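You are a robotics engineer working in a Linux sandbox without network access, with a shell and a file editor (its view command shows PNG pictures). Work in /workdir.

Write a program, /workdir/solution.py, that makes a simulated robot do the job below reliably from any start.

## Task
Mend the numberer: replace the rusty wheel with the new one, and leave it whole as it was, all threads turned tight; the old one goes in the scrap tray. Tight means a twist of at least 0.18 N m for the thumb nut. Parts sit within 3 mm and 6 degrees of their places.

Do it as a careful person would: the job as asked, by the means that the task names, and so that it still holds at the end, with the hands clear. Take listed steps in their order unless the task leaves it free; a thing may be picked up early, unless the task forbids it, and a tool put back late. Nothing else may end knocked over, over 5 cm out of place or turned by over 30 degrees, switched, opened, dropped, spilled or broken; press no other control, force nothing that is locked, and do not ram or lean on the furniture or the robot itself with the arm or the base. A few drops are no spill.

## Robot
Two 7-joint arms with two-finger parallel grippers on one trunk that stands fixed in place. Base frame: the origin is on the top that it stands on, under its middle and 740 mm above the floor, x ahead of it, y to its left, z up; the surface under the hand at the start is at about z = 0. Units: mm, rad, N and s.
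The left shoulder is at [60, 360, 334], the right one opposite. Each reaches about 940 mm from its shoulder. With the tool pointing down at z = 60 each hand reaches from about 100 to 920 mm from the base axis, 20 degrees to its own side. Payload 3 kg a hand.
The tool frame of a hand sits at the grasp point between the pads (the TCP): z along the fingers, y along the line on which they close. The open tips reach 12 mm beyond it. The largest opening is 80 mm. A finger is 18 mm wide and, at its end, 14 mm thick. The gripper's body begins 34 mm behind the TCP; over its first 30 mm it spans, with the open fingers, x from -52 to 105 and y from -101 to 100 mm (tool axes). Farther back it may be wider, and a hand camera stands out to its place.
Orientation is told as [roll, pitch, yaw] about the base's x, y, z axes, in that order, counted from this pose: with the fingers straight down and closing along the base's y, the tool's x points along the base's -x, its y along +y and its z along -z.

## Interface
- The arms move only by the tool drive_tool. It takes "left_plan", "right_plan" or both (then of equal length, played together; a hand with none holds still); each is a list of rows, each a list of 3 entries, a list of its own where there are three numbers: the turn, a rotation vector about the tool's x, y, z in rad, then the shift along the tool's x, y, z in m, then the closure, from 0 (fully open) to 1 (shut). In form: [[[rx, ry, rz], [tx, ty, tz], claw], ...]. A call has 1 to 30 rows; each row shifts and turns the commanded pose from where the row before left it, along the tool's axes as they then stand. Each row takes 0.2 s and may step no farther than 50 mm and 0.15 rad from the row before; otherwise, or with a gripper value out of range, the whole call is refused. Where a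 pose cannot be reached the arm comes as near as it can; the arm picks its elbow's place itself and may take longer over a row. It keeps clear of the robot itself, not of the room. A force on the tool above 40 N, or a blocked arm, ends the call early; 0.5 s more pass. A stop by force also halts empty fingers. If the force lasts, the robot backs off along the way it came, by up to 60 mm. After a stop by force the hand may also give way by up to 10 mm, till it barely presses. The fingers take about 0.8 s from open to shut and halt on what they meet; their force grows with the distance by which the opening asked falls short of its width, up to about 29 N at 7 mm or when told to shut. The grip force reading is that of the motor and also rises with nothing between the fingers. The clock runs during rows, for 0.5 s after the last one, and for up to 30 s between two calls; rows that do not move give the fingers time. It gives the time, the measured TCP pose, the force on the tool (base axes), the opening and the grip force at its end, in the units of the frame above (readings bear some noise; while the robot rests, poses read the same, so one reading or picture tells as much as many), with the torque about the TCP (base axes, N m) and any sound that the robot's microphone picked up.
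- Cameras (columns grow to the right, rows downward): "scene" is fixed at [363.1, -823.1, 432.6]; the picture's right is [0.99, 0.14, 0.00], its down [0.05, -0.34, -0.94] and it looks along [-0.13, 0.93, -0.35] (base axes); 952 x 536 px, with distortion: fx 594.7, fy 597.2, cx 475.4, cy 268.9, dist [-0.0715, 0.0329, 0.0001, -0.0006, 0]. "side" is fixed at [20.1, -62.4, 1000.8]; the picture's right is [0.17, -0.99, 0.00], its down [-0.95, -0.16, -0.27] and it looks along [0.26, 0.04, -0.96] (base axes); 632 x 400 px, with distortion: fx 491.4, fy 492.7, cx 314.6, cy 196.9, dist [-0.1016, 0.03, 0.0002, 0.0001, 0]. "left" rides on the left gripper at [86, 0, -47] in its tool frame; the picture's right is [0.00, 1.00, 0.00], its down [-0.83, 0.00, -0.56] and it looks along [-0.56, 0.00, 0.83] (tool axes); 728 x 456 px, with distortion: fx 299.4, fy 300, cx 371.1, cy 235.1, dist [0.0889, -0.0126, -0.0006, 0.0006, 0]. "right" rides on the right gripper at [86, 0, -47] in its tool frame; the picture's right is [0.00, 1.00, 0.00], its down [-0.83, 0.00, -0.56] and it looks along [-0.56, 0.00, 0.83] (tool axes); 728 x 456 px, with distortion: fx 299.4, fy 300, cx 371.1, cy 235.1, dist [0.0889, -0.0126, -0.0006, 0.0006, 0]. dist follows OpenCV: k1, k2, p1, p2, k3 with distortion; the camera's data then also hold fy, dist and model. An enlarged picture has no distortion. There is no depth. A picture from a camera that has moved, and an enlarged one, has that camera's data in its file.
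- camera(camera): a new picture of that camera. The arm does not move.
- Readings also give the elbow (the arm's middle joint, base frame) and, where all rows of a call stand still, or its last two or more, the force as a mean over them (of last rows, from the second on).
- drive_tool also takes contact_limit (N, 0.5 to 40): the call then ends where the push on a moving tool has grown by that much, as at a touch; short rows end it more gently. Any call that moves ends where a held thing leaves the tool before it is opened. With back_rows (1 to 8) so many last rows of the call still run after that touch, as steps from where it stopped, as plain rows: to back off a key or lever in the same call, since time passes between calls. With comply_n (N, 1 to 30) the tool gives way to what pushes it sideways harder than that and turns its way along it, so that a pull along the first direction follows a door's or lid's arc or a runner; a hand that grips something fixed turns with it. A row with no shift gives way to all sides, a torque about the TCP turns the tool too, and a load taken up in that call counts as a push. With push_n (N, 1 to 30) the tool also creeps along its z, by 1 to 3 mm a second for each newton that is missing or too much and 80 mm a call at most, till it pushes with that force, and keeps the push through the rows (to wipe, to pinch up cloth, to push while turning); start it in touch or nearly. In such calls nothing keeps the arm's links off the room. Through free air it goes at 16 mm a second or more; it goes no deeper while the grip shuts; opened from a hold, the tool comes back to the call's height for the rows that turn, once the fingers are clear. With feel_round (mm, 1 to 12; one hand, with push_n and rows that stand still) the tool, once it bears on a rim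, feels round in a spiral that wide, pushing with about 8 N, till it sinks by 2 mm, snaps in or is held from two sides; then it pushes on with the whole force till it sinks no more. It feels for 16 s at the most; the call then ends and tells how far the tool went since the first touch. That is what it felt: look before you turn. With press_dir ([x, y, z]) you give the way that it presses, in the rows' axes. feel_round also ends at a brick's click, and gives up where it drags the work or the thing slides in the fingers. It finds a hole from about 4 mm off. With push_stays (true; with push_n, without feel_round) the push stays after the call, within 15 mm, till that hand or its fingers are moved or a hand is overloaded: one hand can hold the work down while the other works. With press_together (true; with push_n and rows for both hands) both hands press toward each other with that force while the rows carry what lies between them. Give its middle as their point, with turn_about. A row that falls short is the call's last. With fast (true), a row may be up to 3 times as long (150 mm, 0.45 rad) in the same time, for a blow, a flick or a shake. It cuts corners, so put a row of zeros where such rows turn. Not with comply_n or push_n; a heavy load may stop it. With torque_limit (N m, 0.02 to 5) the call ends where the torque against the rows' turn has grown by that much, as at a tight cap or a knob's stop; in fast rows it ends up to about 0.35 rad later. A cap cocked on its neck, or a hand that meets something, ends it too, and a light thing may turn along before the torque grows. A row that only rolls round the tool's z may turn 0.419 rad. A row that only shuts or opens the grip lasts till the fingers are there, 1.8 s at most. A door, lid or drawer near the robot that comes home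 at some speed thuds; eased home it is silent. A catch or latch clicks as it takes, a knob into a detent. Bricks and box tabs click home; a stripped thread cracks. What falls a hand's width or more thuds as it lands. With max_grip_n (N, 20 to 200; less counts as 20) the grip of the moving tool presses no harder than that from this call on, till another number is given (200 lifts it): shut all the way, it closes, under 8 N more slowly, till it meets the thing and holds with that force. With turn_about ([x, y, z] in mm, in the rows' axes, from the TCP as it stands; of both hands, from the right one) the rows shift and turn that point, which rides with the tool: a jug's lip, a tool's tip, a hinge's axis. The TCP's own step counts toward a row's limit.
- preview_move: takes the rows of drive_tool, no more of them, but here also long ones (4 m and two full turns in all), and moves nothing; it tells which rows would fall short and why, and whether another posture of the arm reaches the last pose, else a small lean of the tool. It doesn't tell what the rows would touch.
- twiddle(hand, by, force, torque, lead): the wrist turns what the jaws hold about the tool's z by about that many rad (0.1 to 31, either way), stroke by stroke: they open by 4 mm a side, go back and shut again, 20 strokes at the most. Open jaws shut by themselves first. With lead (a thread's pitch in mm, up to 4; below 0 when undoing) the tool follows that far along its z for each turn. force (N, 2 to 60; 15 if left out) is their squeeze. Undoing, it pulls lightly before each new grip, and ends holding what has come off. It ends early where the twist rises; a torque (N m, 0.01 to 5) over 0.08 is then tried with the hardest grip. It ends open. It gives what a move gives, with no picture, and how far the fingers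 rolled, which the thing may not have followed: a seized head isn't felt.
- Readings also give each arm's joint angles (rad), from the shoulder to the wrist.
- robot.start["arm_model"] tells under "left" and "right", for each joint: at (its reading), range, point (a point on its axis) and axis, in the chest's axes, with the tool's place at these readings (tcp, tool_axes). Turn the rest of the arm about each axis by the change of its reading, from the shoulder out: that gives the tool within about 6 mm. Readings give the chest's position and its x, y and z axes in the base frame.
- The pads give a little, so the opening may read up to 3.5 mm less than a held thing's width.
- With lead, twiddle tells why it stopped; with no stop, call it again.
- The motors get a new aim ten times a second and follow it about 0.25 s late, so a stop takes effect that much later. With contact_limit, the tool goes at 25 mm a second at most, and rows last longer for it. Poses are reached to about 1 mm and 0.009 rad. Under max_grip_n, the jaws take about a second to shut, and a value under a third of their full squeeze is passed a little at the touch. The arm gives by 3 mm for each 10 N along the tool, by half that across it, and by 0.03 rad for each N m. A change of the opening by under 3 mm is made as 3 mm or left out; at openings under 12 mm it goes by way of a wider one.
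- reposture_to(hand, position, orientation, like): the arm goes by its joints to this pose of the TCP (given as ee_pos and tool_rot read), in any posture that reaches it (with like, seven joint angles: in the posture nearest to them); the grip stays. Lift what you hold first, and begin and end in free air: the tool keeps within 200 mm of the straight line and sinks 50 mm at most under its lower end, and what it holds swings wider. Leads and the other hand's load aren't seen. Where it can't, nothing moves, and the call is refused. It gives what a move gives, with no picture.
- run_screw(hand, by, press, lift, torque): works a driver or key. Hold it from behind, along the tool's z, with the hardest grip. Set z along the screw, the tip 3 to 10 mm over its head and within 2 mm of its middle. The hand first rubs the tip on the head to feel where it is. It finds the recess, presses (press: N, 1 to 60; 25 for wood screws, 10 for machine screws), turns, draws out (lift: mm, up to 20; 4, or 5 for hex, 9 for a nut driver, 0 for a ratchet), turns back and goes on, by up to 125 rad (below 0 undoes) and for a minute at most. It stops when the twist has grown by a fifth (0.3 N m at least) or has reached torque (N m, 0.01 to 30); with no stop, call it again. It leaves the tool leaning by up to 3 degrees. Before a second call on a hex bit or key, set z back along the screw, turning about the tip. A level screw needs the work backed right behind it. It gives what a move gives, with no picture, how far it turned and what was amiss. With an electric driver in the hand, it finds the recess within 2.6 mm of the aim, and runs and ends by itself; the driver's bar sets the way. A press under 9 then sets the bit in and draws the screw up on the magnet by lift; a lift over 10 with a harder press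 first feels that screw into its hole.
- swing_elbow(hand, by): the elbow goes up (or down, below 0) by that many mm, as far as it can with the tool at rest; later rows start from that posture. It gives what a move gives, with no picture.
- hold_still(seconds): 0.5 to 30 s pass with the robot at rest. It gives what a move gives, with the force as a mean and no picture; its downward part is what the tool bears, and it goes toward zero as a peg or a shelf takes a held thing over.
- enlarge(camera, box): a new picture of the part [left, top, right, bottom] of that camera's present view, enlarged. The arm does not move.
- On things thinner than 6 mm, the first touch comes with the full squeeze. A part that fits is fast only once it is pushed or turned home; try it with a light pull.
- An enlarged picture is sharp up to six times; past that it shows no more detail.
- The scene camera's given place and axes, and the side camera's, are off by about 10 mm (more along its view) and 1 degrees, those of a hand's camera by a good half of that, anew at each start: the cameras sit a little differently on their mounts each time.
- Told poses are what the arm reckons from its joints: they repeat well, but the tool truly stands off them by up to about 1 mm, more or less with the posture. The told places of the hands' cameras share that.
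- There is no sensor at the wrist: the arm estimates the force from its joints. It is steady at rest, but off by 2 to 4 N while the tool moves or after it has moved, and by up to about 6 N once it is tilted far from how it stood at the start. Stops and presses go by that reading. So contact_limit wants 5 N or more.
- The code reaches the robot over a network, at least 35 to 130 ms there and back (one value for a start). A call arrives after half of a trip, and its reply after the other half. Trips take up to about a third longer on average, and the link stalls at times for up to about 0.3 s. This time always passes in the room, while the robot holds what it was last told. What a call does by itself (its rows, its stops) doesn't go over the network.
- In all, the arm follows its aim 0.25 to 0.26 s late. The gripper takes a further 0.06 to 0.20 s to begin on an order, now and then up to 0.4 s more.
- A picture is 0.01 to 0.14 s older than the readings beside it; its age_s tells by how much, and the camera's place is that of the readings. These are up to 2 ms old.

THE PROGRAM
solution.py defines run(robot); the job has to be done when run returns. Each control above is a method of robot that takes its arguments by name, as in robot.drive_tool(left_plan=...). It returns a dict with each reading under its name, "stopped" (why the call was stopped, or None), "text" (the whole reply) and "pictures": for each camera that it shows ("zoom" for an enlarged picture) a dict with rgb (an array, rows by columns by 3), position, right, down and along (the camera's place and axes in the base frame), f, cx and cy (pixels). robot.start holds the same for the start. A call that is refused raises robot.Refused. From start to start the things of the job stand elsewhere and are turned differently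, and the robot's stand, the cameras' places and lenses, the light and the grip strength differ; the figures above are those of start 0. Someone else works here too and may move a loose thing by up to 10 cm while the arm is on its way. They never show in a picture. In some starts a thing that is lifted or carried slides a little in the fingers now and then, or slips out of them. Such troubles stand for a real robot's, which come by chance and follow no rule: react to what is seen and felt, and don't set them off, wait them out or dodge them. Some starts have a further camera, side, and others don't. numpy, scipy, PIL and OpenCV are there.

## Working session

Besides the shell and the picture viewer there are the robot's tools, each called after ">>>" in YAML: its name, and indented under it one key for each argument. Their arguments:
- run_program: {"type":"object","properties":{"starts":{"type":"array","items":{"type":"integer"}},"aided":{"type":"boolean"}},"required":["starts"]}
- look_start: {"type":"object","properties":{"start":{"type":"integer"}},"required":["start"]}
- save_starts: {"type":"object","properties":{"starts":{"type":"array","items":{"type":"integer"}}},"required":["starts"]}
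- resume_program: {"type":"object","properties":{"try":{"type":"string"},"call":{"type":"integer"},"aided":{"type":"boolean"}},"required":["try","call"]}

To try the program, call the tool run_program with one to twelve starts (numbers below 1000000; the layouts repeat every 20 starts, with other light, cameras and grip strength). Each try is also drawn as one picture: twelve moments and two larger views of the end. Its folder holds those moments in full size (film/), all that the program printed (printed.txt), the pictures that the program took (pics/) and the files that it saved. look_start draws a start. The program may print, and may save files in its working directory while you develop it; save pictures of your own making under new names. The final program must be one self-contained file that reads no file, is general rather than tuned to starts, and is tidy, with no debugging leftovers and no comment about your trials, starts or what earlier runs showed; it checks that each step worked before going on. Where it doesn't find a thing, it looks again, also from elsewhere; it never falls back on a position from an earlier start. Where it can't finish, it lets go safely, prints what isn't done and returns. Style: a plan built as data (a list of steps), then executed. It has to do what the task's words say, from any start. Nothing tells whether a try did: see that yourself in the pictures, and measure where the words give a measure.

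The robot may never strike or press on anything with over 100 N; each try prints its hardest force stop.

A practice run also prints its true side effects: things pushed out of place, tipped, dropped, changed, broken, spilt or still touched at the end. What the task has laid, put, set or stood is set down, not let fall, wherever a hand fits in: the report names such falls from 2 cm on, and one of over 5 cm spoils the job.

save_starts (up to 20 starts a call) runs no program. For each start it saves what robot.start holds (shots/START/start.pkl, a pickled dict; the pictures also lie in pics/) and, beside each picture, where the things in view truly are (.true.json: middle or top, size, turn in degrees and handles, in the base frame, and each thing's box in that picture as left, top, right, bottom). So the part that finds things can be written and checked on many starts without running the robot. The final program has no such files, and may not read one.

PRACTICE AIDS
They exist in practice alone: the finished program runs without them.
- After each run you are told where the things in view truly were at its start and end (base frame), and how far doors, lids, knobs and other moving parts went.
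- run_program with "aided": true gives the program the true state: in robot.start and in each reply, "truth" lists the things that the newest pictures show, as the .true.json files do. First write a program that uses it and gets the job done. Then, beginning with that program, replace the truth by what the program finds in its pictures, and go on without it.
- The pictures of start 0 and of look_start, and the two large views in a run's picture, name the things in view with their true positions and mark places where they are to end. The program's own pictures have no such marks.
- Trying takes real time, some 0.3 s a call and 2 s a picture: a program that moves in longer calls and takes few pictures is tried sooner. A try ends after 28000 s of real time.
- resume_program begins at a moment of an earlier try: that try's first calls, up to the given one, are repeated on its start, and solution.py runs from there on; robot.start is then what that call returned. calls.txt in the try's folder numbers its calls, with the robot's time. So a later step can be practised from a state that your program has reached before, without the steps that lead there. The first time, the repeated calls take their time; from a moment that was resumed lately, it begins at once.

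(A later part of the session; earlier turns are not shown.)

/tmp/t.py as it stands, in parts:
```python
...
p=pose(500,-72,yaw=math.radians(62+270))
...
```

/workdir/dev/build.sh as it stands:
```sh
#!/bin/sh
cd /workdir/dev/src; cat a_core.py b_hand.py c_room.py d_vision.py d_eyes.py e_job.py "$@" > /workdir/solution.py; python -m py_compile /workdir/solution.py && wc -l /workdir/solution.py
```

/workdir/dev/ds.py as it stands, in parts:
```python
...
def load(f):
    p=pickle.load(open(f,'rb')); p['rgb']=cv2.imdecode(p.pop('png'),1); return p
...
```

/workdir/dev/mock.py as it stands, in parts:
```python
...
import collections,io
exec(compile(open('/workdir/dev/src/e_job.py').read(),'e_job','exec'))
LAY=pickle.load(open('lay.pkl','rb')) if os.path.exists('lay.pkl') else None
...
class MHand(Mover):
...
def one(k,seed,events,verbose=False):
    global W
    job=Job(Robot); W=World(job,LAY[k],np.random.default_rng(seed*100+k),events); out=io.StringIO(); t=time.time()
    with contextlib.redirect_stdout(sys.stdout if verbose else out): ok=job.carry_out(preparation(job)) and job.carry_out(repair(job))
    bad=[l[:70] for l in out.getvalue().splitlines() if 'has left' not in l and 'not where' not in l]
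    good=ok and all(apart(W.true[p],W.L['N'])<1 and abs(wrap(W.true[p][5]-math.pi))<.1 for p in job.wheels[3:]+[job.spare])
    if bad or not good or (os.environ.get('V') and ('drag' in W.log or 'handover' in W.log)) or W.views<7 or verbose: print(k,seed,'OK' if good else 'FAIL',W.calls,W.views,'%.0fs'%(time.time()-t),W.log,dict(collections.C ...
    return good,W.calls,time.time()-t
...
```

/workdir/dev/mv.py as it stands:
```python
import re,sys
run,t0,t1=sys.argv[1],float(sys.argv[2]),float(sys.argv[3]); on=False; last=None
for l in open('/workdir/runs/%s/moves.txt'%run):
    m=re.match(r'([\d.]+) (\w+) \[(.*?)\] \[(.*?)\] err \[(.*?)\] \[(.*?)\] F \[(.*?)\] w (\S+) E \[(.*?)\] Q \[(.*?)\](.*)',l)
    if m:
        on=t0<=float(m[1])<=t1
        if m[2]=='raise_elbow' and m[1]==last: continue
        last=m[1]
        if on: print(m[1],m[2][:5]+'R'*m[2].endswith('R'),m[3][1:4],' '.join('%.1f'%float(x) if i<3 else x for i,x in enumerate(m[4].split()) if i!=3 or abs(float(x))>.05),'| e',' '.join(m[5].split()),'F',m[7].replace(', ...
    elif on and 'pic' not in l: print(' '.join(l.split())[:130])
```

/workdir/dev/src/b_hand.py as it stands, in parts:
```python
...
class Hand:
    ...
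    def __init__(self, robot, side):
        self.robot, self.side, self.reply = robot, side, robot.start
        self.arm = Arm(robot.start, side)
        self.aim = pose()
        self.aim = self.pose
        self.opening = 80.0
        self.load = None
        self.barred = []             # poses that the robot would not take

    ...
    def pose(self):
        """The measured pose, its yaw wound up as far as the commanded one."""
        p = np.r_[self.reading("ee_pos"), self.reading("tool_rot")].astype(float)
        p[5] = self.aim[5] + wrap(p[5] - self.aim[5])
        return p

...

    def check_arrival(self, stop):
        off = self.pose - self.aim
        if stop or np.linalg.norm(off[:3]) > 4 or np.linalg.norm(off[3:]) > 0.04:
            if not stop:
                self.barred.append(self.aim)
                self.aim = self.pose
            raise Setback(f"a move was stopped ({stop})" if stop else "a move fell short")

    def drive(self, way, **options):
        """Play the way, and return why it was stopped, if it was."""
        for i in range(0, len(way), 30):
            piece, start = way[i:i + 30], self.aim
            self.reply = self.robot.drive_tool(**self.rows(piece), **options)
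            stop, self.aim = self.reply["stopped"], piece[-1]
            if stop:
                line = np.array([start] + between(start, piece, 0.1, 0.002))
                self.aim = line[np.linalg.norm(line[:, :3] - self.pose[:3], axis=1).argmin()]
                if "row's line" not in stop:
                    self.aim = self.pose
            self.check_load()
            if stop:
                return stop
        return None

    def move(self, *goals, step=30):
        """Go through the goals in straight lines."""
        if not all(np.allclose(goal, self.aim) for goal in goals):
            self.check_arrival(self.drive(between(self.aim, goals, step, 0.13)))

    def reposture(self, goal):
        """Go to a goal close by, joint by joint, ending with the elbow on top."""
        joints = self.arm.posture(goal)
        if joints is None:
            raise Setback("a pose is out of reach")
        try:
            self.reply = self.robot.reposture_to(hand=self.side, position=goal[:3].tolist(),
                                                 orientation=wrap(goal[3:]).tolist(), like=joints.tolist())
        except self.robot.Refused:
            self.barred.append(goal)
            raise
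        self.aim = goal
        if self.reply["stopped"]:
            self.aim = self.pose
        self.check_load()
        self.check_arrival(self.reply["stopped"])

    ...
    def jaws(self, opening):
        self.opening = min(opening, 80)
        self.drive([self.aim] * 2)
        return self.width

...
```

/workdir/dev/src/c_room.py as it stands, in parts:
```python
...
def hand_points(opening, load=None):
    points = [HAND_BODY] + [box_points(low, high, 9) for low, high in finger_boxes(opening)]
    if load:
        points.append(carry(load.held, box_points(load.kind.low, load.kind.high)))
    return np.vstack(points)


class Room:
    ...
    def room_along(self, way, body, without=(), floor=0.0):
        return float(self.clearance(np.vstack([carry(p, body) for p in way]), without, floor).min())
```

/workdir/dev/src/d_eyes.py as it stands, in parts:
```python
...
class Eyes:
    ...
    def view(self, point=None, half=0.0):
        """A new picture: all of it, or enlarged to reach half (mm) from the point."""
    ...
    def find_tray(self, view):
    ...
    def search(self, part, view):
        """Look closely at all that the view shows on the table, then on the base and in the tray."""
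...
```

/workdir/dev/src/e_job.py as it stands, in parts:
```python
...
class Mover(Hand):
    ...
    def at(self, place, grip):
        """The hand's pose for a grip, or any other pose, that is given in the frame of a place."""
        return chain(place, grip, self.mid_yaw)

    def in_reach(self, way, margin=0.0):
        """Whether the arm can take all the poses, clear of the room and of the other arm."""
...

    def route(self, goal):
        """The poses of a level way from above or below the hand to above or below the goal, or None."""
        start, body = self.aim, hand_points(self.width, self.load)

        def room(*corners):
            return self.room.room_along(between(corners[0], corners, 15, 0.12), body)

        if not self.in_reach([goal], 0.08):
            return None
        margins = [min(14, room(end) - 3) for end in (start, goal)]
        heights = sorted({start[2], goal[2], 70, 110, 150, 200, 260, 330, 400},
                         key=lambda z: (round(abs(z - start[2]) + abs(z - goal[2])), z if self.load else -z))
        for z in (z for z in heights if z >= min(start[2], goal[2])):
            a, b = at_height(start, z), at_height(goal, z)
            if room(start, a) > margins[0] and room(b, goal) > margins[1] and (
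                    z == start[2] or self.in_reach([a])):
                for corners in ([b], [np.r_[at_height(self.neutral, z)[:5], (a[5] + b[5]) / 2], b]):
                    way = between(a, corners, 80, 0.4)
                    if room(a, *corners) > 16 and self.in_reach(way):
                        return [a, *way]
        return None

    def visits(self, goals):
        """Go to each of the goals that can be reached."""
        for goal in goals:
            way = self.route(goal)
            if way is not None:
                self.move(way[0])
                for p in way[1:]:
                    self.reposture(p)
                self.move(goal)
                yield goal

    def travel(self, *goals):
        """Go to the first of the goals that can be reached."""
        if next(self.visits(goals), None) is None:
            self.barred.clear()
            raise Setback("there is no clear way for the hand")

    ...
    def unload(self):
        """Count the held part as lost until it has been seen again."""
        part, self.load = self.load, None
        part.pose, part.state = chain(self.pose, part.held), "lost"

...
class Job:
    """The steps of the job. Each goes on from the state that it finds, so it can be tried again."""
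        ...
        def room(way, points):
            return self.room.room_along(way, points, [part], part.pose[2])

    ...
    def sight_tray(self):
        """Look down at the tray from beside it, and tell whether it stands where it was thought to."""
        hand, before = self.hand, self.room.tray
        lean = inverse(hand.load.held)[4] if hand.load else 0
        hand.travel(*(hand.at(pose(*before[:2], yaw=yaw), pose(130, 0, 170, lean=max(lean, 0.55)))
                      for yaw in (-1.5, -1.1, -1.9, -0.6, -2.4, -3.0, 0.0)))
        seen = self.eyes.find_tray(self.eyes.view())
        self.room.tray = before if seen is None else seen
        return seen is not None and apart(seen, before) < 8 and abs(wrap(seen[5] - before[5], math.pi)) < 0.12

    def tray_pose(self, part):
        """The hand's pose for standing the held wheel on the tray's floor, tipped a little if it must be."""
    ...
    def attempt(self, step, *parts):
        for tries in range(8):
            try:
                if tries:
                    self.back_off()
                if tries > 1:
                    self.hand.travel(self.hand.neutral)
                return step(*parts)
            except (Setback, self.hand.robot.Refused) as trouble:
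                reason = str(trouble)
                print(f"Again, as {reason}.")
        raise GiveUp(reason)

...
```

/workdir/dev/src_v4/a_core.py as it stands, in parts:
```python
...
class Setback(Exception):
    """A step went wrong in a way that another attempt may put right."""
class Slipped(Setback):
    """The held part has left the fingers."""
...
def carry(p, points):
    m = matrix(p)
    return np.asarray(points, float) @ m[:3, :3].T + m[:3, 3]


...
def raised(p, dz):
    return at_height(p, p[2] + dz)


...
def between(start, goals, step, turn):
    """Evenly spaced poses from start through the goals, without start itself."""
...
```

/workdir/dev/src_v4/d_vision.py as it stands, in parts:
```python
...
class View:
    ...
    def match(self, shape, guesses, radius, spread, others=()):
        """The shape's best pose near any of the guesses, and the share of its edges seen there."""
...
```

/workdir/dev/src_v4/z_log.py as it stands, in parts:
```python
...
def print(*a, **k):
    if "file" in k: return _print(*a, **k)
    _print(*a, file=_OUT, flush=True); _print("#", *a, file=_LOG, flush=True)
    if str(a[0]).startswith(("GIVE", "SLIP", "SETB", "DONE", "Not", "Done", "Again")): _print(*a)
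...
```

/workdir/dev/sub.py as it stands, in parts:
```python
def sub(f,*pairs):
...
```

```bash
cd /workdir/dev; python mv.py 033_start52 0 2000 60 | sed 's/ | e.* F / F /; s/ Q[-0-9. ]*//' | grep -B16 -A3 "Again, as a move" | cut -c1-150 | head -120; grep "find_leaflet" ../runs/033_start52/out.txt
```

```text
392.8 repos  285.7 -211.1 150.0 0.65 -0.76 F -1.8 -2.9 0.6 w 58.4 E 190 106 493[('head pan, tilt', [-0.07, 1.112])]
393.9 repos  285.1 -165.1 150.0 0.65 -1.12 F -1.5 -2.2 -0.1 w 58.4 E 171 118 523[('head pan, tilt', [-0.07, 1.112])]
395.1 repos  284.4 -119.2 150.0 0.66 -1.48 F -0.1 -3.3 -0.1 w 58.4 E 153 143 560[('head pan, tilt', [-0.07, 1.112])]
396.4 repos  283.8 -73.2 150.0 0.66 -1.84 F -0.1 -1.9 -0.4 w 58.4 E 126 175 595[('head pan, tilt', [-0.07, 1.112])]
397.6 repos  283.2 -27.2 150.0 0.66 -2.2 F 1.8 0.2 -0.1 w 58.4 E 110 220 625[('head pan, tilt', [-0.07, 1.112])]
398.8 drive  283.2 -27.2 90.1 0.66 -2.2 F 0.4 -0.9 -0.9 w 58.4 E 125 183 601[('head pan, tilt', [-0.07, 1.112])]
401.3 drive con 283.2 -27.2 70.1 0.66 -2.2 F 0.6 -0.9 0.3 w 58.4 E 130 171 591[('head pan, tilt', [-0.07, 1.112])]
403.2 drive  283.2 -27.2 70.1 0.66 -2.2 F 0.5 -0.6 0.5 w 44.6 E 130 171 591[('head pan, tilt', [-0.07, 1.112])]
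405.4 drive  283.2 -27.2 131.1 0.66 -2.2 F 0.8 -0.6 -1.9 w 44.6 E 116 208 618[('head pan, tilt', [-0.07, 1.112])] [([285.0, -24.0, 122.0]
406.2 drive  283.2 -27.2 153.1 0.66 -2.2 F 1.6 -0.7 -1.7 w 44.6 E 111 221 625[('head pan, tilt', [-0.07, 1.112])] [([285.0, -24.0, 143.0]
408.1 drive  283.2 -27.2 330.0 0.66 -2.2 F 1.5 -0.6 -1.7 w 44.6 E 76 303 655[('head pan, tilt', [-0.07, 1.112])] [([285.0, -25.0, 321.0]
409.1 repos  317.8 22.2 330.0 0.66 -2.02 F 0.9 -1.0 -2.5 w 44.6 E 77 319 658[('head pan, tilt', [-0.07, 1.112])] [([319.0, 24.0, 320.0],
410.0 repos  352.5 71.6 330.0 0.66 -1.85 F -0.3 -0.8 -1.5 w 44.6 E 80 331 659[('head pan, tilt', [-0.07, 1.112])] [([354.0, 74.0, 320.0],
411.1 repos  387.2 121.0 330.0 0.66 -1.67 F 0.5 -1.6 -1.0 w 44.6 E 80 337 659[('head pan, tilt', [-0.07, 1.112])] [([387.0, 123.0, 320.0]
412.1 repos  421.9 170.4 330.0 0.66 -1.5 F -0.1 -1.1 -1.3 w 44.6 E 88 336 658[('head pan, tilt', [-0.07, 1.112])] [([422.0, 173.0, 320.0]
413.8 drive  423.6 169.7 213.4 0.66 -1.49 F -0.3 -1.0 -1.2 w 44.6 E 132 302 647stopped in row 6 (left hand): the force on the tool passed i
# Again, as a move was stopped (stopped in row 6 (left hand): the force on the tool passed its limit at 40 N (the readings are fro
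# STEP back_off 413.8
# STEP scrap ('wheel 3', 'held', '') 413.8
# STEP locate ('wheel 3', 'held', '') 413.8
414.9 drive  423.6 169.7 260.0 0.66 -1.49 F -1.3 -2.2 -2.9 w 44.6 E 111 317 654[('head pan, tilt', [-0.07, 1.112])] [([423.0, 172.0, 250.0]
415.7 repos  421.9 170.4 260.0 0.66 -1.5 F -1.5 -2.3 -2.2 w 44.6 E 111 317 654[('head pan, tilt', [-0.07, 1.112])] [([422.0, 172.0, 250.0]
416.9 drive  423.9 170.2 212.3 0.66 -1.49 F -0.3 -1.5 -0.9 w 44.6 E 133 302 647stopped in row 3 (left hand): the force on the tool passed i
# Again, as a move was stopped (stopped in row 3 (left hand): the force on the tool passed its limit at 40 N (the readings are fro
# STEP back_off 416.9
418.3 drive  423.9 170.2 330.0 0.66 -1.49 F 0.1 -1.5 -1.9 w 44.6 E 88 334 658[('head pan, tilt', [-0.07, 1.112])] [([423.0, 173.0, 320.0]
419.4 repos  399.3 113.5 330.0 0.54 -1.26 F 0.2 0.0 0.2 w 44.6 E 97 322 656[('head pan, tilt', [-0.07, 1.112])] [([399.0, 115.0, 320.0]
420.5 repos  374.6 56.7 330.0 0.42 -1.03 F 0.6 -1.3 0.3 w 44.6 E 98 316 655[('head pan, tilt', [-0.07, 1.112])] [([374.0, 57.0, 320.0],
421.6 repos  350.0 0.0 330.0 0.3 -0.8 F 0.3 -1.8 -0.6 w 44.6 E 99 314 655[('head pan, tilt', [-0.07, 1.112])] [([351.0, -1.0, 320.0],
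# STEP scrap ('wheel 3', 'held', '') 421.6
# STEP locate ('wheel 3', 'held', '') 421.6
422.9 repos  374.0 56.8 330.0 0.42 -1.03 F 0.1 -3.6 -0.8 w 44.6 E 101 319 655[('head pan, tilt', [-0.07, 1.112])] [([374.0, 57.0, 320.0],
424.0 repos  397.9 113.6 330.0 0.54 -1.27 F -0.2 -2.2 -0.8 w 44.6 E 100 326 656[('head pan, tilt', [-0.07, 1.112])] [([398.0, 115.0, 320.0]
425.1 repos  421.9 170.4 330.0 0.66 -1.5 F 0.3 -2.8 -1.5 w 44.6 E 88 336 659[('head pan, tilt', [-0.07, 1.112])] [([422.0, 173.0, 320.0]
426.8 drive  423.5 169.8 211.3 0.66 -1.49 F -1.3 -2.3 -0.3 w 44.6 E 132 302 647stopped in row 6 (left hand): the force on the tool passed i
# Again, as a move was stopped (stopped in row 6 (left hand): the force on the tool passed its limit at 40 N (the readings are fro
# STEP back_off 426.8
428.3 drive  423.5 169.8 330.0 0.66 -1.49 F 0.5 -2.7 -2.6 w 44.6 E 87 335 659[('head pan, tilt', [-0.07, 1.112])] [([423.0, 173.0, 322.0]
429.4 repos  399.0 113.2 330.0 0.54 -1.26 F 0.9 -1.2 0.1 w 44.6 E 97 323 656[('head pan, tilt', [-0.07, 1.112])] [([398.0, 114.0, 319.0]
--
454.4 drive  410.9 301.2 260.0 0.36 -0.75 F 1.0 -2.5 1.0 w 54.5 E 45 362 660[('head pan, tilt', [-0.07, 1.112])]
455.6 repos  416.1 235.8 260.0 0.46 -1.12 F 0.5 -2.2 -0.1 w 54.5 E 74 351 660[('head pan, tilt', [-0.07, 1.112])]
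456.7 repos  421.3 170.4 260.0 0.55 -1.5 F 0.3 -2.0 0.6 w 54.5 E 98 331 657[('head pan, tilt', [-0.07, 1.112])]
457.9 drive  421.3 170.4 170.0 0.55 -1.5 F -0.5 -2.2 -0.3 w 54.5 E 142 300 644[('head pan, tilt', [-0.07, 1.112])]
# find_tray [412.17 299.49 0. 0. -0. 1.36]
# STEP fit ('new wheel', 'loose', 'unread') 457.9
# STEP locate ('new wheel', 'loose', 'unread') 457.9
460.3 drive  421.3 170.4 170.0 0.55 -1.5 F -0.6 -2.0 -0.6 w 58.4 E 141 300 645[('head pan, tilt', [-0.07, 1.112])]
461.6 drive  421.3 170.4 260.0 0.55 -1.5 F 1.0 -1.2 -1.1 w 58.4 E 97 330 657[('head pan, tilt', [-0.07, 1.112])]
462.8 repos  376.6 107.1 260.0 0.54 -1.21 F -0.1 -2.7 -0.5 w 58.4 E 109 310 653[('head pan, tilt', [-0.07, 1.112])]
464.0 repos  332.0 43.8 260.0 0.53 -0.92 F 0.2 -1.6 1.3 w 58.4 E 118 292 648[('head pan, tilt', [-0.07, 1.112])]
465.2 repos  287.3 -19.6 260.0 0.52 -0.62 F 0.2 -2.1 0.0 w 58.4 E 120 274 643[('head pan, tilt', [-0.07, 1.112])]
466.4 repos  242.6 -82.9 260.0 0.52 -0.33 F -0.3 -1.5 1.4 w 58.4 E 118 261 640[('head pan, tilt', [-0.07, 1.112])]
467.5 repos  197.9 -146.2 260.0 0.51 -0.04 F -0.6 -1.2 2.2 w 58.4 E 109 245 636[('head pan, tilt', [-0.07, 1.112])]
468.7 repos  153.3 -209.5 260.0 0.5 0.25 F -1.2 -1.1 3.3 w 58.4 E 101 226 629[('head pan, tilt', [-0.07, 1.112])]
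469.5 drive  153.3 -209.5 51.1 0.5 0.25 F -1.4 -1.1 3.2 w 58.4 E 101 226 629[('head pan, tilt', [-0.07, 1.112])]
# Again, as a move fell short.
# STEP back_off 469.5
470.7 drive  153.4 -209.4 259.8 0.5 0.25 F -1.6 -1.2 3.3 w 70.3 E 101 226 629[('head pan, tilt', [-0.07, 1.112])]
# STEP fit ('new wheel', 'loose', 'unread') 470.7
    find_leaflet [358.23  88.62   0.    -0.    -1.05   0.24]
    find_leaflet [360.88  88.92   0.    -0.    -1.05   0.24]
```

```bash
cd /workdir/dev; python - <<'E'
import pickle,cv2,numpy as np,glob
for f in sorted(glob.glob('/workdir/runs/033_start43/p*.pkl')):
    d=pickle.load(open(f,'rb'))
    b=[(t.get('centre'),t.get('yaw'),t.get('tilt')) for t in d['truth'] if 'bridge' in t['name']]
    if d['tag'] in('sight','in_hand') and b and np.linalg.norm(np.array(b[0][0])[:2]-d['hand'][:2])<40: print(f[-8:],d['clock'],d['tag'],b)
E
```

```text
p013.pkl 262.4 in_hand [([406.0, -75.0, 96.0], -90.0, 0)]
p015.pkl 283.5 in_hand [([406.0, -74.0, 141.0], -90.0, 0)]
p042.pkl 535.2 sight [([366.0, -175.0, 5.0], 116.0, 180)]
p043.pkl 541.7 in_hand [([366.0, -175.0, 44.0], 116.0, 180)]
p046.pkl 572.7 sight [([381.0, -225.0, 5.0], 90.0, 180)]
p047.pkl 583.0 in_hand [([406.0, -74.0, 139.0], 90.0, 180)]
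p048.pkl 591.6 sight [([406.0, -75.0, 96.0], 90.0, 180)]
p050.pkl 607.6 in_hand [([406.0, -75.0, 96.0], 90.0, 180)]
p051.pkl 780.8 sight [([406.0, -75.0, 96.0], 90.0, 180)]
```

```bash
cd /workdir/dev; python - <<'E'
import pickle,cv2,numpy as np,glob
def im(n,run='033_start43'):
    d=pickle.load(open('/workdir/runs/%s/p%03d.pkl'%(run,n),'rb')); print(n,d['tag'],d['clock'],[t for t in d['truth'] if 'bridge' in t['name']]); return cv2.imdecode(d['png'],1)[...,::-1]
a=np.vstack([np.hstack([im(15),im(47)]),np.hstack([im(42),im(48)])])
cv2.imwrite('/tmp/b.png',(255*(a/255.)**.75).astype(np.uint8))
E
python mv.py 033_start43 275 300 100 | sed 's/ | e.* F / F /; s/ Q[-0-9. ]*//' | cut -c1-170;  python mv.py 033_start43 538 560 100 | sed 's/ | e.* F / F /; s/ Q[-0-9. ]*//' | cut -c1-170 | head
```

```text
15 in_hand 283.5 [{'name': 'brass bridge', 'centre': [406.0, -74.0, 141.0], 'size': [30.0, 78.0, 9.0], 'yaw': -90.0, 'tilt': 0, 'foot_top_z': [136.0, 145.0]}]
47 in_hand 583.0 [{'name': 'brass bridge', 'centre': [406.0, -74.0, 139.0], 'size': [30.0, 78.0, 9.0], 'yaw': 90.0, 'tilt': 180, 'foot_top_z': [135.0, 144.0]}]
42 sight 535.2 [{'name': 'brass bridge', 'centre': [366.0, -175.0, 5.0], 'size': [30.0, 78.0, 9.0], 'yaw': 116.0, 'tilt': 180, 'foot_top_z': [0.0, 9.0]}]
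48 sight 591.6 [{'name': 'brass bridge', 'centre': [406.0, -75.0, 96.0], 'size': [30.0, 78.0, 9.0], 'yaw': 90.0, 'tilt': 180, 'foot_top_z': [91.0, 100.0]}]
275.8 repos  345.3 -74.9 150.0 -0. 0. F 2.5 2.1 -1.1 w 43.9 E 141 238 626
276.8 repos  405.6 -74.7 150.0 0. 0. F 1.0 2.3 -0.8 w 43.9 E 165 226 613
277.7 drive  405.6 -74.7 124.8 0. 0. F 3.5 1.3 1.7 w 43.9 E 173 215 604
280.3 drive con 405.6 -74.7 104.8 0. 0. F 3.3 1.1 0.7 w 43.9 E 180 206 596
281.4 drive  405.6 -74.7 104.8 0. 0. F 3.1 1.0 0.9 w 29.5 E 180 206 596
282.8 drive  405.6 -74.7 128.8 0. 0. F 0.8 0.8 -2.0 w 29.5 E 172 217 605[([406.0, -75.0, 119.0], -90.0, 0)]
283.5 drive  405.6 -74.7 150.8 0. 0. F 3.1 1.0 -1.4 w 29.5 E 164 227 613[([406.0, -74.0, 141.0], -90.0, 0)]
# STEP park ('bridge', 'held', '') 283.5
# in_hand True [-0.05 -0.14 0.07 0. 0.24 0. ]
284.5 drive  405.6 -74.7 150.0 0. 0. F 3.2 1.3 -1.0 w 29.5 E 164 227 613[([406.0, -74.0, 141.0], -90.0, 0)]
285.7 repos  395.3 -149.8 150.0 -0. 0. F 0.6 0.8 -2.3 w 29.5 E 174 190 588[([396.0, -150.0, 141.0], -90.0, 0)]
287.3 repos  385.2 -226.0 151.2 -0.01 0. F 2.5 0.9 -1.2 w 0.0 E 180 151 554stopped (left hand): the held thing left the tool; the commanded pose is now the measured one [
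# Again, as the bridge has left the fingers.
# STEP back_off 287.3
288.7 drive  385.2 -226.0 151.2 -0.01 0. F 2.5 1.0 -1.3 w 43.6 E 180 151 554
289.8 drive  385.2 -226.0 180.0 -0.01 0. F 2.0 1.2 -0.1 w 43.6 E 176 159 564
# STEP lay_aside ('bridge', 'lost', '') 289.8
# STEP locate ('bridge', 'lost', '') 289.8
291.3 repos  384.9 -150.4 180.0 0.25 -0.3 F 3.0 2.0 0.2 w 43.6 E 183 188 583
292.5 repos  384.6 -74.7 180.0 0.5 -0.6 F 2.3 1.9 -0.5 w 43.6 E 194 198 584
293.3 drive  384.6 -74.7 165.0 0.5 -0.6 F 2.7 1.8 -0.2 w 43.6 E 198 193 579
# fit [421.55 -83.13 87.83 -0.01 0.06 2.82] 0.19 from [384.56 -74.72 91. 0. ]
# fit [423.22 -82.67 101.08 0.02 -0.01 2.9 ] 0.2 from [384.56 -74.72 103. 0. ]
295.4 drive  384.6 -74.7 165.0 0.5 -0.6 F 2.7 2.0 0.0 w 79.6 E 198 193 579
297.6 drive  384.6 -74.7 400.0 0.5 -0.6 F 3.1 1.0 0.3 w 79.6 E 167 235 616
298.7 repos  392.3 -72.4 400.0 0.45 -0.3 F 3.3 2.1 -0.3 w 79.6 E 160 252 626
299.8 repos  400.0 -70.0 400.0 0.4 0. F 2.8 0.2 1.0 w 79.6 E 147 270 636
# find_tray [469.61 200.69 0. -0. 0. 1.53]
# fit [ 346.99 -184.29 -0.12 0. -0. 0.46] 0.89 from [ 318. -180. 0. 0.]
# STEP lay_aside ('wheel 5', 'seated', '') 299.8
# STEP locate ('wheel 5', 'seated', '') 299.8
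# STEP lift_off ('wheel 5', 'seated', '') 299.8
539.0 drive con 347.1 -184.2 16.1 0.66 -2.68 F 2.8 0.1 -0.2 w 44.3 E 157 95 499
540.4 drive  347.1 -184.2 16.1 0.66 -2.68 F 3.1 0.1 -0.4 w 29.5 E 157 95 499
541.7 drive  347.1 -184.2 56.1 0.66 -2.68 F 1.7 0.7 -3.4 w 29.5 E 153 111 523[([366.0, -175.0, 44.0], 116.0, 180)]
# STEP park ('bridge', 'held', '') 541.7
# in_hand True [-1.42 0.54 1.08 0. 2.34 0. ]
542.6 drive  347.1 -184.2 54.4 0.66 -2.68 F 2.1 0.8 -2.3 w 29.5 E 153 110 522[([366.0, -175.0, 43.0], 116.0, 180)]
543.6 repos  355.6 -204.4 54.4 0.68 -2.91 F 1.3 1.3 -2.5 w 29.5 E 154 109 520[([376.0, -200.0, 43.0], 103.0, 179)]
544.6 repos  364.1 -224.5 54.4 0.7 -3.14 F 2.7 0.6 -3.3 w 29.5 E 163 110 517[([385.0, -225.0, 44.0], 90.0, 177)]
545.8 drive  363.6 -224.5 26.9 0.7 -3.14 F 0.6 1.3 -0.9 w 0.0 E 167 100 500stopped in row 2 (left hand): the held thing left the tool; the commanded pose is now the measu
# Again, as the bridge has left the fingers.
```

View /tmp/b.png

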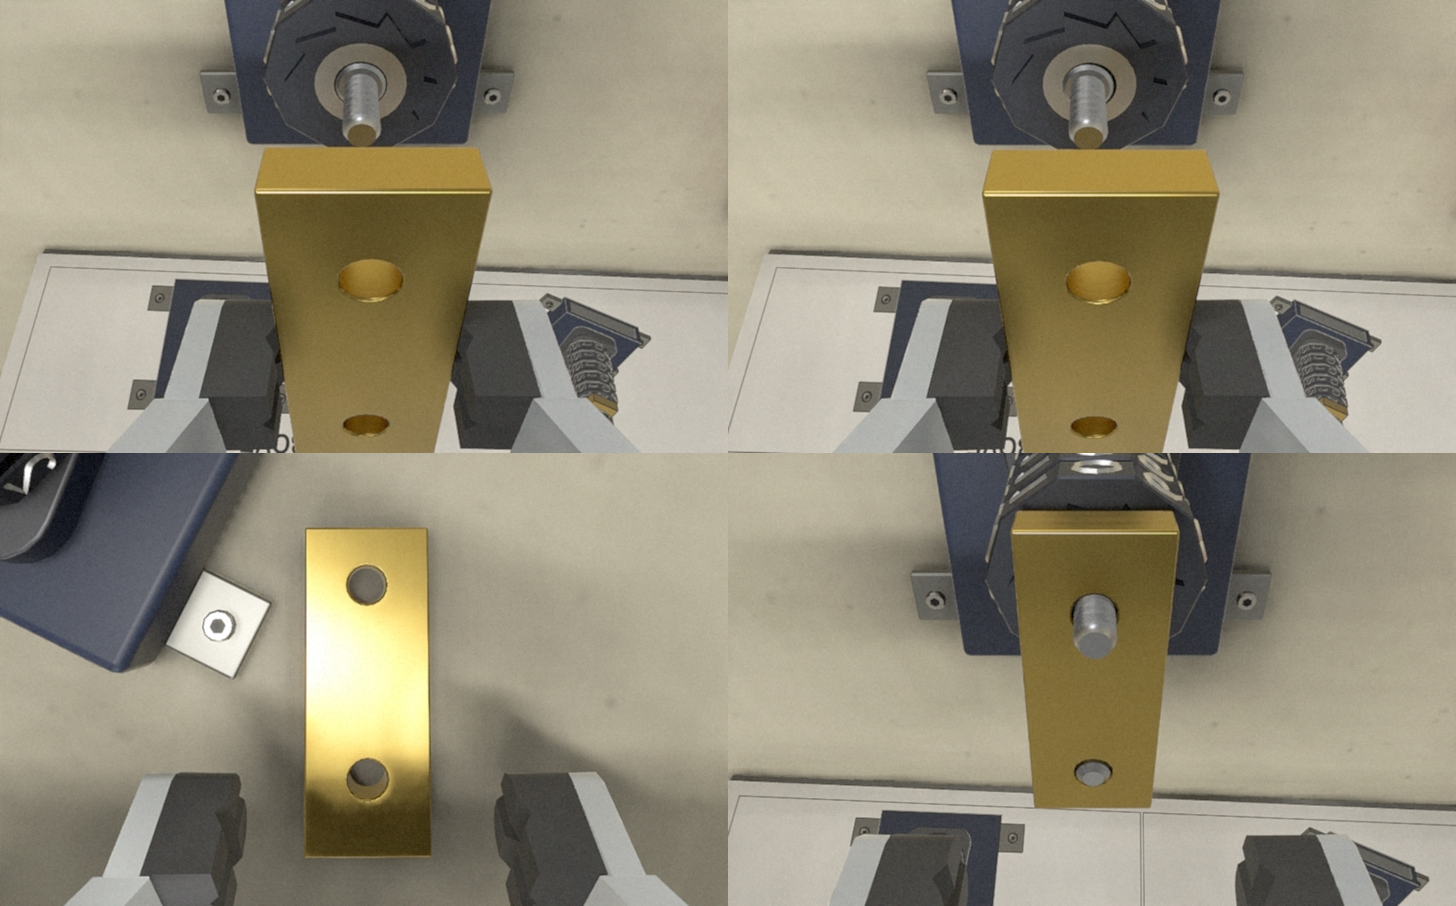

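```bash
cd /workdir/dev; cat > t42.py <<'E'
import re,glob,pickle,numpy as np,os
rows=[];carr=[]
for d in sorted(glob.glob('/workdir/runs/0[23]*_start*')):
    if not os.path.exists(d+'/moves.txt') or d.split('/')[-1]<'022': continue
    L=open(d+'/moves.txt').read().splitlines(); P=None; hold=None
    for i,l in enumerate(L):
        m=re.match(r'([\d.]+) (\w+) \[(.*?)\] \[(.*?)\] err .* w (\S+) ',l)
        if m and not m[2].endswith('R'):
            t=float(m[1]); p=np.array(m[4].split(),float); w=float(m[5]); tr=re.search(r'\[\(\[(.*?)\], (\S+), (\d+)\)',l)
            if tr and hold is None: hold=dict(t=t,p=p,dist=0,tl=t,tr=tr)
            elif hold is not None:
                hold['dist']+=np.linalg.norm(p[:3]-hold['p'][:3]); hold['p']=p; hold['tl']=t
                if tr: hold['tr']=tr
                if w>50 or (w>40 and not tr): carr.append((hold['tl']-hold['t'],hold['dist'])); hold=None
        m=re.search(r'Again, as the (.*) has left the fingers',l)
        if m and hold:
            if P is None: P=[pickle.load(open(f,'rb')) for f in sorted(glob.glob(d+'/p*.pkl'))]
            nm={'b':'brass bridge','t':'thumb nut'}.get(m[1][0],'wheel'); after=[q for q in P if q['clock']>hold['tl'] and q['tag'] in('search','locate')][:3]
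            c=[(np.linalg.norm(np.array(t['centre'])[:2]-hold['p'][:2]),t) for q in after for t in q['truth'] if nm in t['name'] and 'centre' in t and t['centre'][2]<40]
            r=min(c,key=lambda x:x[0]) if c else (0,None)
            print(d[-12:],m[1],'z%.0f t%.0f d%.0f'%(hold['p'][2],hold['tl']-hold['t'],hold['dist']),'yaw',hold['tr'][2],hold['tr'][3],'->',r[1] and ('%.0fmm'%r[0],r[1]['centre'][2],r[1]['yaw'],r[1]['tilt']))
            hold=None
print(len(carr),np.mean(carr,0))
E
python t42.py
```

```text
s/025_start3 bridge z146 t2 d93 yaw -90.0 0 -> ('17mm', 5.0, 38.0, 180)
s/026_start1 bridge z53 t6 d294 yaw -90.0 0 -> ('1mm', 5.0, -91.0, 0)
s/026_start1 wheel 4 z56 t6 d319 yaw -126.0 2 -> ('5mm', 6.0, -126.0, 0)
/026_start19 thumb nut z57 t8 d380 yaw -91.0 0 -> ('1mm', 9.0, -107.0, 0)
s/026_start3 wheel 5 z152 t3 d164 yaw -90.0 0 -> ('7mm', 6.0, -90.0, 0)
s/026_start3 wheel 5 z53 t12 d307 yaw 90.0 0 -> ('3mm', 6.0, 90.0, 0)
s/026_start3 thumb nut z131 t1 d74 yaw -93.0 0 -> ('5mm', 9.0, -113.0, 0)
s/026_start7 new wheel z331 t33 d1313 yaw -96.0 15 -> ('4mm', 8.0, -121.0, 6)
/028_start10 bridge z151 t7 d244 yaw -90.0 0 -> ('36mm', 5.0, -79.0, 0)
/028_start15 new wheel z53 t4 d142 yaw -112.0 0 -> ('5mm', 6.0, -90.0, 0)
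/028_start15 wheel 5 z150 t2 d94 yaw -90.0 0 -> ('25mm', 6.0, -121.0, 180)
/028_start16 new wheel z151 t3 d155 yaw -90.0 0 -> ('4mm', 6.0, -90.0, 0)
s/028_start4 wheel 3 z154 t1 d22 yaw -90.0 0 -> None
/032_start43 wheel 4 z154 t5 d132 yaw -126.0 3 -> ('5mm', 6.0, -141.0, 0)
/032_start43 new wheel z70 t7 d155 yaw -22.0 0 -> ('9mm', 6.0, -35.0, 0)
/032_start44 new wheel z70 t5 d61 yaw -17.0 0 -> ('1mm', 6.0, 1.0, 0)
/032_start45 bridge z148 t2 d95 yaw -90.0 0 -> ('10mm', 5.0, -91.0, 0)
/032_start48 bridge z152 t6 d236 yaw -90.0 0 -> ('8mm', 5.0, -86.0, 0)
/032_start48 bridge z134 t1 d81 yaw -86.0 0 -> ('12mm', 5.0, -83.0, 0)
/032_start49 wheel 3 z178 t10 d381 yaw 24.0 21 -> ('41mm', 10.0, 115.0, 180)
/033_start43 bridge z151 t4 d175 yaw -90.0 0 -> ('54mm', 5.0, 116.0, 180)
/033_start43 bridge z27 t4 d73 yaw 90.0 177 -> ('17mm', 5.0, 90.0, 180)
/033_start50 bridge z151 t8 d273 yaw -90.0 0 -> ('4mm', 5.0, -90.0, 0)
/033_start50 new wheel z70 t8 d52 yaw 22.0 0 -> ('1mm', 6.0, 7.0, 0)
/033_start50 new wheel z150 t2 d94 yaw 18.0 0 -> ('1mm', 6.0, 19.0, 0)
/033_start50 wheel 4 z150 t1 d94 yaw 54.0 0 -> ('1mm', 6.0, 54.0, 0)
/033_start52 thumb nut z150 t5 d171 yaw -55.0 0 -> ('2mm', 9.0, -52.0, 0)
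584 [ 17.89469178 333.57304437]
```

```bash
cd /workdir/dev; cat > t43.py <<'E'
exec(open('mock.py').read().split("if __name__")[0])
R=collections.defaultdict(list); _r=MHand.route
def route(s,goal):
    w=_r(s,goal)
    if w is not None:
        f=sys._getframe(1)
        while f.f_code.co_name in('visits','travel','<genexpr>','<listcomp>'): f=f.f_back
        R[f.f_code.co_name].append((round(s.room.room_along([goal],hand_points(s.width,s.load))),K))
    return w
MHand.route=route
for K in range(20): one(K,0,0)
for k,v in R.items(): print(k,sorted(v)[:14])
E
OMP_NUM_THREADS=1 python t43.py; python mv.py 033_start52 469 560 60 | sed 's/ | e.* F / F /; s/ Q[-0-9. ]*//; s/ F .* w / w /' | grep -v repos | cut -c1-90 | head -40
```

```text
survey [(76, 0), (76, 0), (76, 1), (76, 1), (76, 2), (76, 2), (76, 3), (76, 3), (76, 4), (76, 4), (76, 5), (76, 5), (76, 6), (76, 6)]
inspect [(26, 0), (26, 1), (26, 2), (26, 3), (26, 4), (26, 5), (26, 6), (26, 7), (26, 8), (26, 9), (26, 10), (26, 11), (26, 12), (26, 13)]
locate [(79, 3), (96, 6), (106, 2), (112, 4), (128, 7), (128, 11), (139, 10), (147, 13), (153, 1), (156, 0), (156, 8), (156, 12), (156, 19), (165, 9)]
lift_off [(22, 0), (22, 1), (22, 2), (22, 3), (22, 4), (22, 5), (22, 6), (22, 7), (22, 8), (22, 9), (22, 10), (22, 11), (22, 12), (22, 13)]
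set_down [(15, 0), (16, 12), (18, 0), (18, 2), (18, 4), (18, 7), (19, 1), (22, 12), (22, 19), (23, 19), (24, 2), (24, 3), (24, 6), (24, 7)]
sight_tray [(-32, 12), (-27, 12), (60, 5), (60, 15), (62, 5), (66, 15), (69, 14), (74, 14), (76, 0), (77, 3), (77, 6), (78, 0), (79, 3), (82, 6)]
lay_in_tray [(23, 0), (23, 8), (24, 5), (24, 13), (25, 9), (27, 3), (27, 6), (27, 7), (27, 10), (27, 16), (27, 17), (27, 18), (28, 11), (28, 15)]
pick [(18, 0), (18, 2), (18, 3), (18, 4), (18, 7), (22, 3), (22, 7), (22, 9), (22, 12), (22, 13), (22, 18), (22, 19), (22, 19), (23, 1)]
fit [(24, 0), (24, 0), (24, 0), (24, 0), (24, 0), (24, 1), (24, 1), (24, 1), (24, 1), (24, 1), (24, 2), (24, 2), (24, 2), (24, 2)]
tighten [(25, 0), (25, 1), (25, 2), (25, 3), (25, 4), (25, 5), (25, 6), (25, 7), (25, 8), (25, 9), (25, 10), (25, 11), (25, 12), (25, 13)]
drag [(23, 3)]
469.5 drive  153.3 -209.5 51.1 0.5 0.25 w 58.4 E 101 226 629[('head pan, tilt', [-0.07, 1.
# Again, as a move fell short.
# STEP back_off 469.5
470.7 drive  153.4 -209.4 259.8 0.5 0.25 w 70.3 E 101 226 629[('head pan, tilt', [-0.07, 1
# STEP fit ('new wheel', 'loose', 'unread') 470.7
# STEP locate ('new wheel', 'loose', 'unread') 470.7
472.5 drive  153.4 -209.4 259.8 0.5 0.25 w 58.4 E 101 226 629[('head pan, tilt', [-0.07, 1
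473.3 drive  153.4 -209.4 260.0 0.5 0.25 w 58.4 E 101 226 629[('head pan, tilt', [-0.07, 1
477.4 drive  153.0 -207.8 51.1 0.66 0.88 w 58.4 E 125 134 561[('head pan, tilt', [-0.07, 1
# fit [ 149.55 -209.28 0.17 0. -0. -0.06] 0.93 from [ 151.11 -210.09 0. -0.06]
478.6 drive  151.4 -207.0 36.1 0.66 0.88 w 58.4 E 129 126 551[('head pan, tilt', [-0.07, 1
481.2 drive con 151.4 -207.0 16.1 0.66 0.88 w 58.4 E 133 116 539[('head pan, tilt', [-0.07
482.6 drive  151.4 -207.0 16.1 0.66 0.88 w 44.6 E 133 116 539[('head pan, tilt', [-0.07, 1
483.9 drive  151.4 -207.0 56.1 0.66 0.88 w 44.6 E 122 137 564[('head pan, tilt', [-0.07, 1
# STEP park ('new wheel', 'held', 'unread') 483.9
# digits 0 0 [0. 0.]
# in_hand True [-0.48 0.1 -0.28 -0.36 0.19 0.13] unread
486.3 drive  151.4 -207.0 110.0 0.66 0.88 w 44.6 E 111 169 594[('head pan, tilt', [-0.07, 
492.8 drive  161.7 -127.5 56.3 0.65 -0.94 w 44.6 E 133 116 539[('head pan, tilt', [-0.07, 
493.8 drive  161.7 -127.5 28.3 0.65 -0.94 w 44.6 E 137 105 523[('head pan, tilt', [-0.07, 
496.1 drive con 161.7 -127.5 16.5 0.65 -0.94 w 44.6 E 139 100 516stopped in row 8 (left ha
497.2 drive  161.7 -127.5 16.5 0.65 -0.94 w 58.4 E 139 100 516[('head pan, tilt', [-0.07, 
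498.4 drive  161.7 -127.5 51.5 0.65 -0.94 w 58.4 E 135 115 537[('head pan, tilt', [-0.07, 
# fit [ 159.75 -125.46 -0.17 0. -0. -1.88] 0.92 from [ 160. -125. 0. -1.88]
499.9 drive  161.7 -127.5 51.5 0.65 -0.94 w 58.4 E 135 115 536[('head pan, tilt', [-0.07, 
501.4 drive  161.7 -127.5 150.0 0.65 -0.94 w 58.4 E 125 156 581[('head pan, tilt', [-0.07,
512.2 drive  159.7 -125.5 48.8 0. -3.45 w 58.4 E 104 162 590[('head pan, tilt', [-0.07, 1.
# fit [ 159.98 -125.23 0.03 -0. -0. -1.88] 0.92 from [ 159.75 -125.46 0. -1.88]
513.3 drive  160.0 -125.2 33.8 -0. -3.45 w 58.4 E 106 153 582[('head pan, tilt', [-0.07, 1
516.1 drive con 160.0 -125.2 13.8 -0. -3.45 w 58.4 E 110 139 570[('head pan, tilt', [-0.07
517.8 drive  160.0 -125.2 13.8 -0. -3.45 w 44.6 E 110 139 570[('head pan, tilt', [-0.07, 1
519.2 drive  160.0 -125.2 53.8 -0. -3.45 w 44.6 E 105 167 594[('head pan, tilt', [-0.07, 1
# STEP park ('new wheel', 'held', 'unread') 519.2
# digits 2 2 [0.42 0.75]
# in_hand True [ 0.07 -0.11 -0.13 -0.11 -0.35 -71.63]
521.5 drive  160.0 -125.2 70.0 -0. -3.45 w 44.6 E 103 178 602[('head pan, tilt', [-0.07, 1
527.1 drive  185.2 -149.9 54.4 0.01 -2.2 w 44.6 E 115 156 583[('head pan, tilt', [-0.07, 1
528.1 drive  185.2 -149.9 26.4 0.01 -2.2 w 44.6 E 120 138 566[('head pan, tilt', [-0.07, 1
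530.2 drive con 185.2 -149.9 14.4 0.01 -2.2 w 44.6 E 122 132 559stopped in row 8 (left han
531.4 drive  185.2 -149.9 14.4 0.01 -2.2 w 58.4 E 122 132 559[('head pan, tilt', [-0.07, 1
```

```bash
cd /workdir/dev; python - <<'E'
from sub import sub
sub('b_hand.py',
(("    def check_arrival(self, stop):","    def drive("),'''    def check_arrival(self, goal, stop):
        off = self.pose - goal
        if stop or np.linalg.norm(off[:3]) > 4 or np.linalg.norm(off[3:]) > 0.04:
            self.barred.append(goal)
            self.aim = self.pose
            raise Setback("a move was stopped" if stop else "a move fell short")

'''),
("self.check_arrival(self.drive(between(self.aim, goals, step, 0.13)))","self.check_arrival(goals[-1], self.drive(between(self.aim, goals, step, 0.13)))"),
('''self.check_arrival(self.reply["stopped"])''','''self.check_arrival(goal, self.reply["stopped"])'''),
("# poses that the robot would not take","# poses that the hand has failed to reach"))
sub('e_job.py',
("    def route(self, goal):","    def route(self, goal, need):"),
("        if not self.in_reach([goal], 0.08):","        if not self.in_reach([goal], 0.08) or room(goal) < need:"),
('''    def visits(self, goals):
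        """Go to each of the goals that can be reached."""''','''    def visits(self, goals, need=20):
        """Go to each of the goals that can be reached, and that leave the hand that much room."""'''),
("way = self.route(goal)","way = self.route(goal, need)"),
("    def travel(self, *goals):","    def travel(self, *goals, need=2):"),
("next(self.visits(goals), None)","next(self.visits(goals, need), None)"),
("for yaw in (-1.5, -1.1, -1.9, -0.6, -2.4, -3.0, 0.0)))","for yaw in (-1.5, -1.9, -1.1, -2.4, -0.6, -3.0, 0.0)), need=25)"),
("for tries in range(8):","for tries in range(12):"))
E
cat > src/y_drop.py <<'E'

_lay = Job.lay_in_tray; _once = []
def _drop(self, part):
    if _once: return _lay(self, part)
    _once.append(1); h = self.hand; self.sight_tray()
    g = self.tray_pose(part); k = int(self.hand.reply["clock"] * 10) % 4
    g = raised(g, 90) + pose(*carry(pose(yaw=self.room.tray[5]), [(30, 16, 0), (-30, 16, 0), (0, -18, 0), (-32, -15, 0)][k]))
    h.travel(g, raised(self.tray_pose(part), 90)); h.unload(); h.jaws(60); raise Slipped("emulated drop")
Job.lay_in_tray = _drop
E
./build.sh z_log.py y_drop.py;  OMP_NUM_THREADS=1 timeout 570 python mock.py 0 0 1
```

```text
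1627 /workdir/solution.py
12 0 FAIL 162 8 5s [] {'Again, as there is no clear way for the hand.': 12, 'Not done, as there is no clear way for the hand: scrap the rusty wheel': 1}
mean [  0.95 240.7    3.74] max [  1.   274.     8.03]
```

```bash
cd /workdir/dev; python - <<'E'
from sub import sub
sub('e_job.py',
(("        hand.travel(*(hand.at(pose(*before[:2], yaw=yaw)","        seen = self.eyes.find_tray(self.eyes.view())"),'''        places = itertools.product((130, 100, 72), (170, 240), (-1.5, -1.9, -1.1, -2.3, -0.7, -0.3, -2.7, 0.1))
        hand.travel(*(hand.at(pose(*before[:2], yaw=yaw), pose(x, 0, z, lean=max(lean, 0.55))) for x, z, yaw in places),
                    need=25)
'''))
E
./build.sh z_log.py y_drop.py; sed -i 's/R\[f.f_code.co_name\].append.*/f.f_code.co_name=="sight_tray" and s.load and print(K,goal,round(apart(goal,s.room.tray)))/; $d' t43.py;  OMP_NUM_THREADS=1 timeout 570 python t43.py
```

```text
1628 /workdir/solution.pyTraceback (most recent call last):
  File "/workdir/dev/t43.py", line 11, in <module>
    for K in range(20): one(K,0,0)
                        ~~~^^^^^^^
  File "<string>", line 84, in one
  File "e_job", line 535, in carry_out
  File "e_job", line 526, in attempt
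  File "e_job", line 329, in survey
  File "e_job", line 62, in visits
TypeError: route() takes 2 positional arguments but 3 were given
```

```bash
cd /workdir/dev; sed -i 's/def route(s,goal)/def route(s,goal,need)/; s/_r(s,goal)/_r(s,goal,need)/' t43.py;  OMP_NUM_THREADS=1 timeout 570 python t43.py
```

```text
0 0 OK 254 8 5s [] {'0 [377.2   58.33 170.     0.     0.66  -1.5 ] 130': 1}
1 0 OK 258 8 5s [] {'1 [407.2   87.33 170.     0.     0.66  -1.5 ] 130': 1}
2 0 OK 245 8 3s [] {'2 [243.2   70.33 170.     0.     0.66  -1.5 ] 130': 1}
3 0 OK 257 8 5s ['drag'] {'3 [478.2   70.33 170.     0.     0.66  -1.5 ] 130': 1}
4 0 OK 247 8 5s [] {'4 [262.2   99.33 170.     0.     0.66  -1.5 ] 130': 1}
5 0 OK 236 8 4s [] {'5 [495.2   63.33 170.     0.     0.66  -1.5 ] 130': 1}
6 0 OK 243 8 3s [] {'6 [275.2   35.33 170.     0.     0.66  -1.5 ] 130': 1}
7 0 OK 238 8 6s [] {'7 [226.2   82.33 170.     0.     0.66  -1.5 ] 130': 1}
8 0 OK 250 8 5s [] {'8 [256.2  128.33 170.     0.     0.66  -1.5 ] 130': 1}
9 0 OK 242 8 2s [] {'9 [316.2   66.33 170.     0.     0.66  -1.5 ] 130': 1}
10 0 OK 260 8 5s [] {'10 [345.2   88.33 170.     0.     0.66  -1.5 ] 130': 1}
11 0 OK 237 8 2s [] {'11 [360.2  176.33 170.     0.     0.66  -1.5 ] 130': 1}
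12 0 OK 276 8 7s [] {'12 [326.38 202.06 170.     0.     0.66  -2.3 ] 130': 1}
13 0 OK 242 8 3s [] {'13 [378.2  135.33 170.     0.     0.66  -1.5 ] 130': 1}
14 0 OK 235 8 2s [] {'14 [339.2   80.33 170.     0.     0.66  -1.5 ] 130': 1}
15 0 OK 229 8 2s [] {'15 [332.2   36.33 170.     0.     0.66  -1.5 ] 130': 1}
16 0 OK 230 8 3s [] {'16 [382.2  104.33 170.     0.     0.66  -1.5 ] 130': 1}
17 0 OK 238 8 2s [] {'17 [317.2  109.33 170.     0.     0.66  -1.5 ] 130': 1}
18 0 OK 237 8 2s [] {'18 [290.2   82.33 170.     0.     0.66  -1.5 ] 130': 1}
19 0 OK 274 7 8s [] {'19 [304.2  228.33 170.     0.     0.66  -1.5 ] 130': 1}
```

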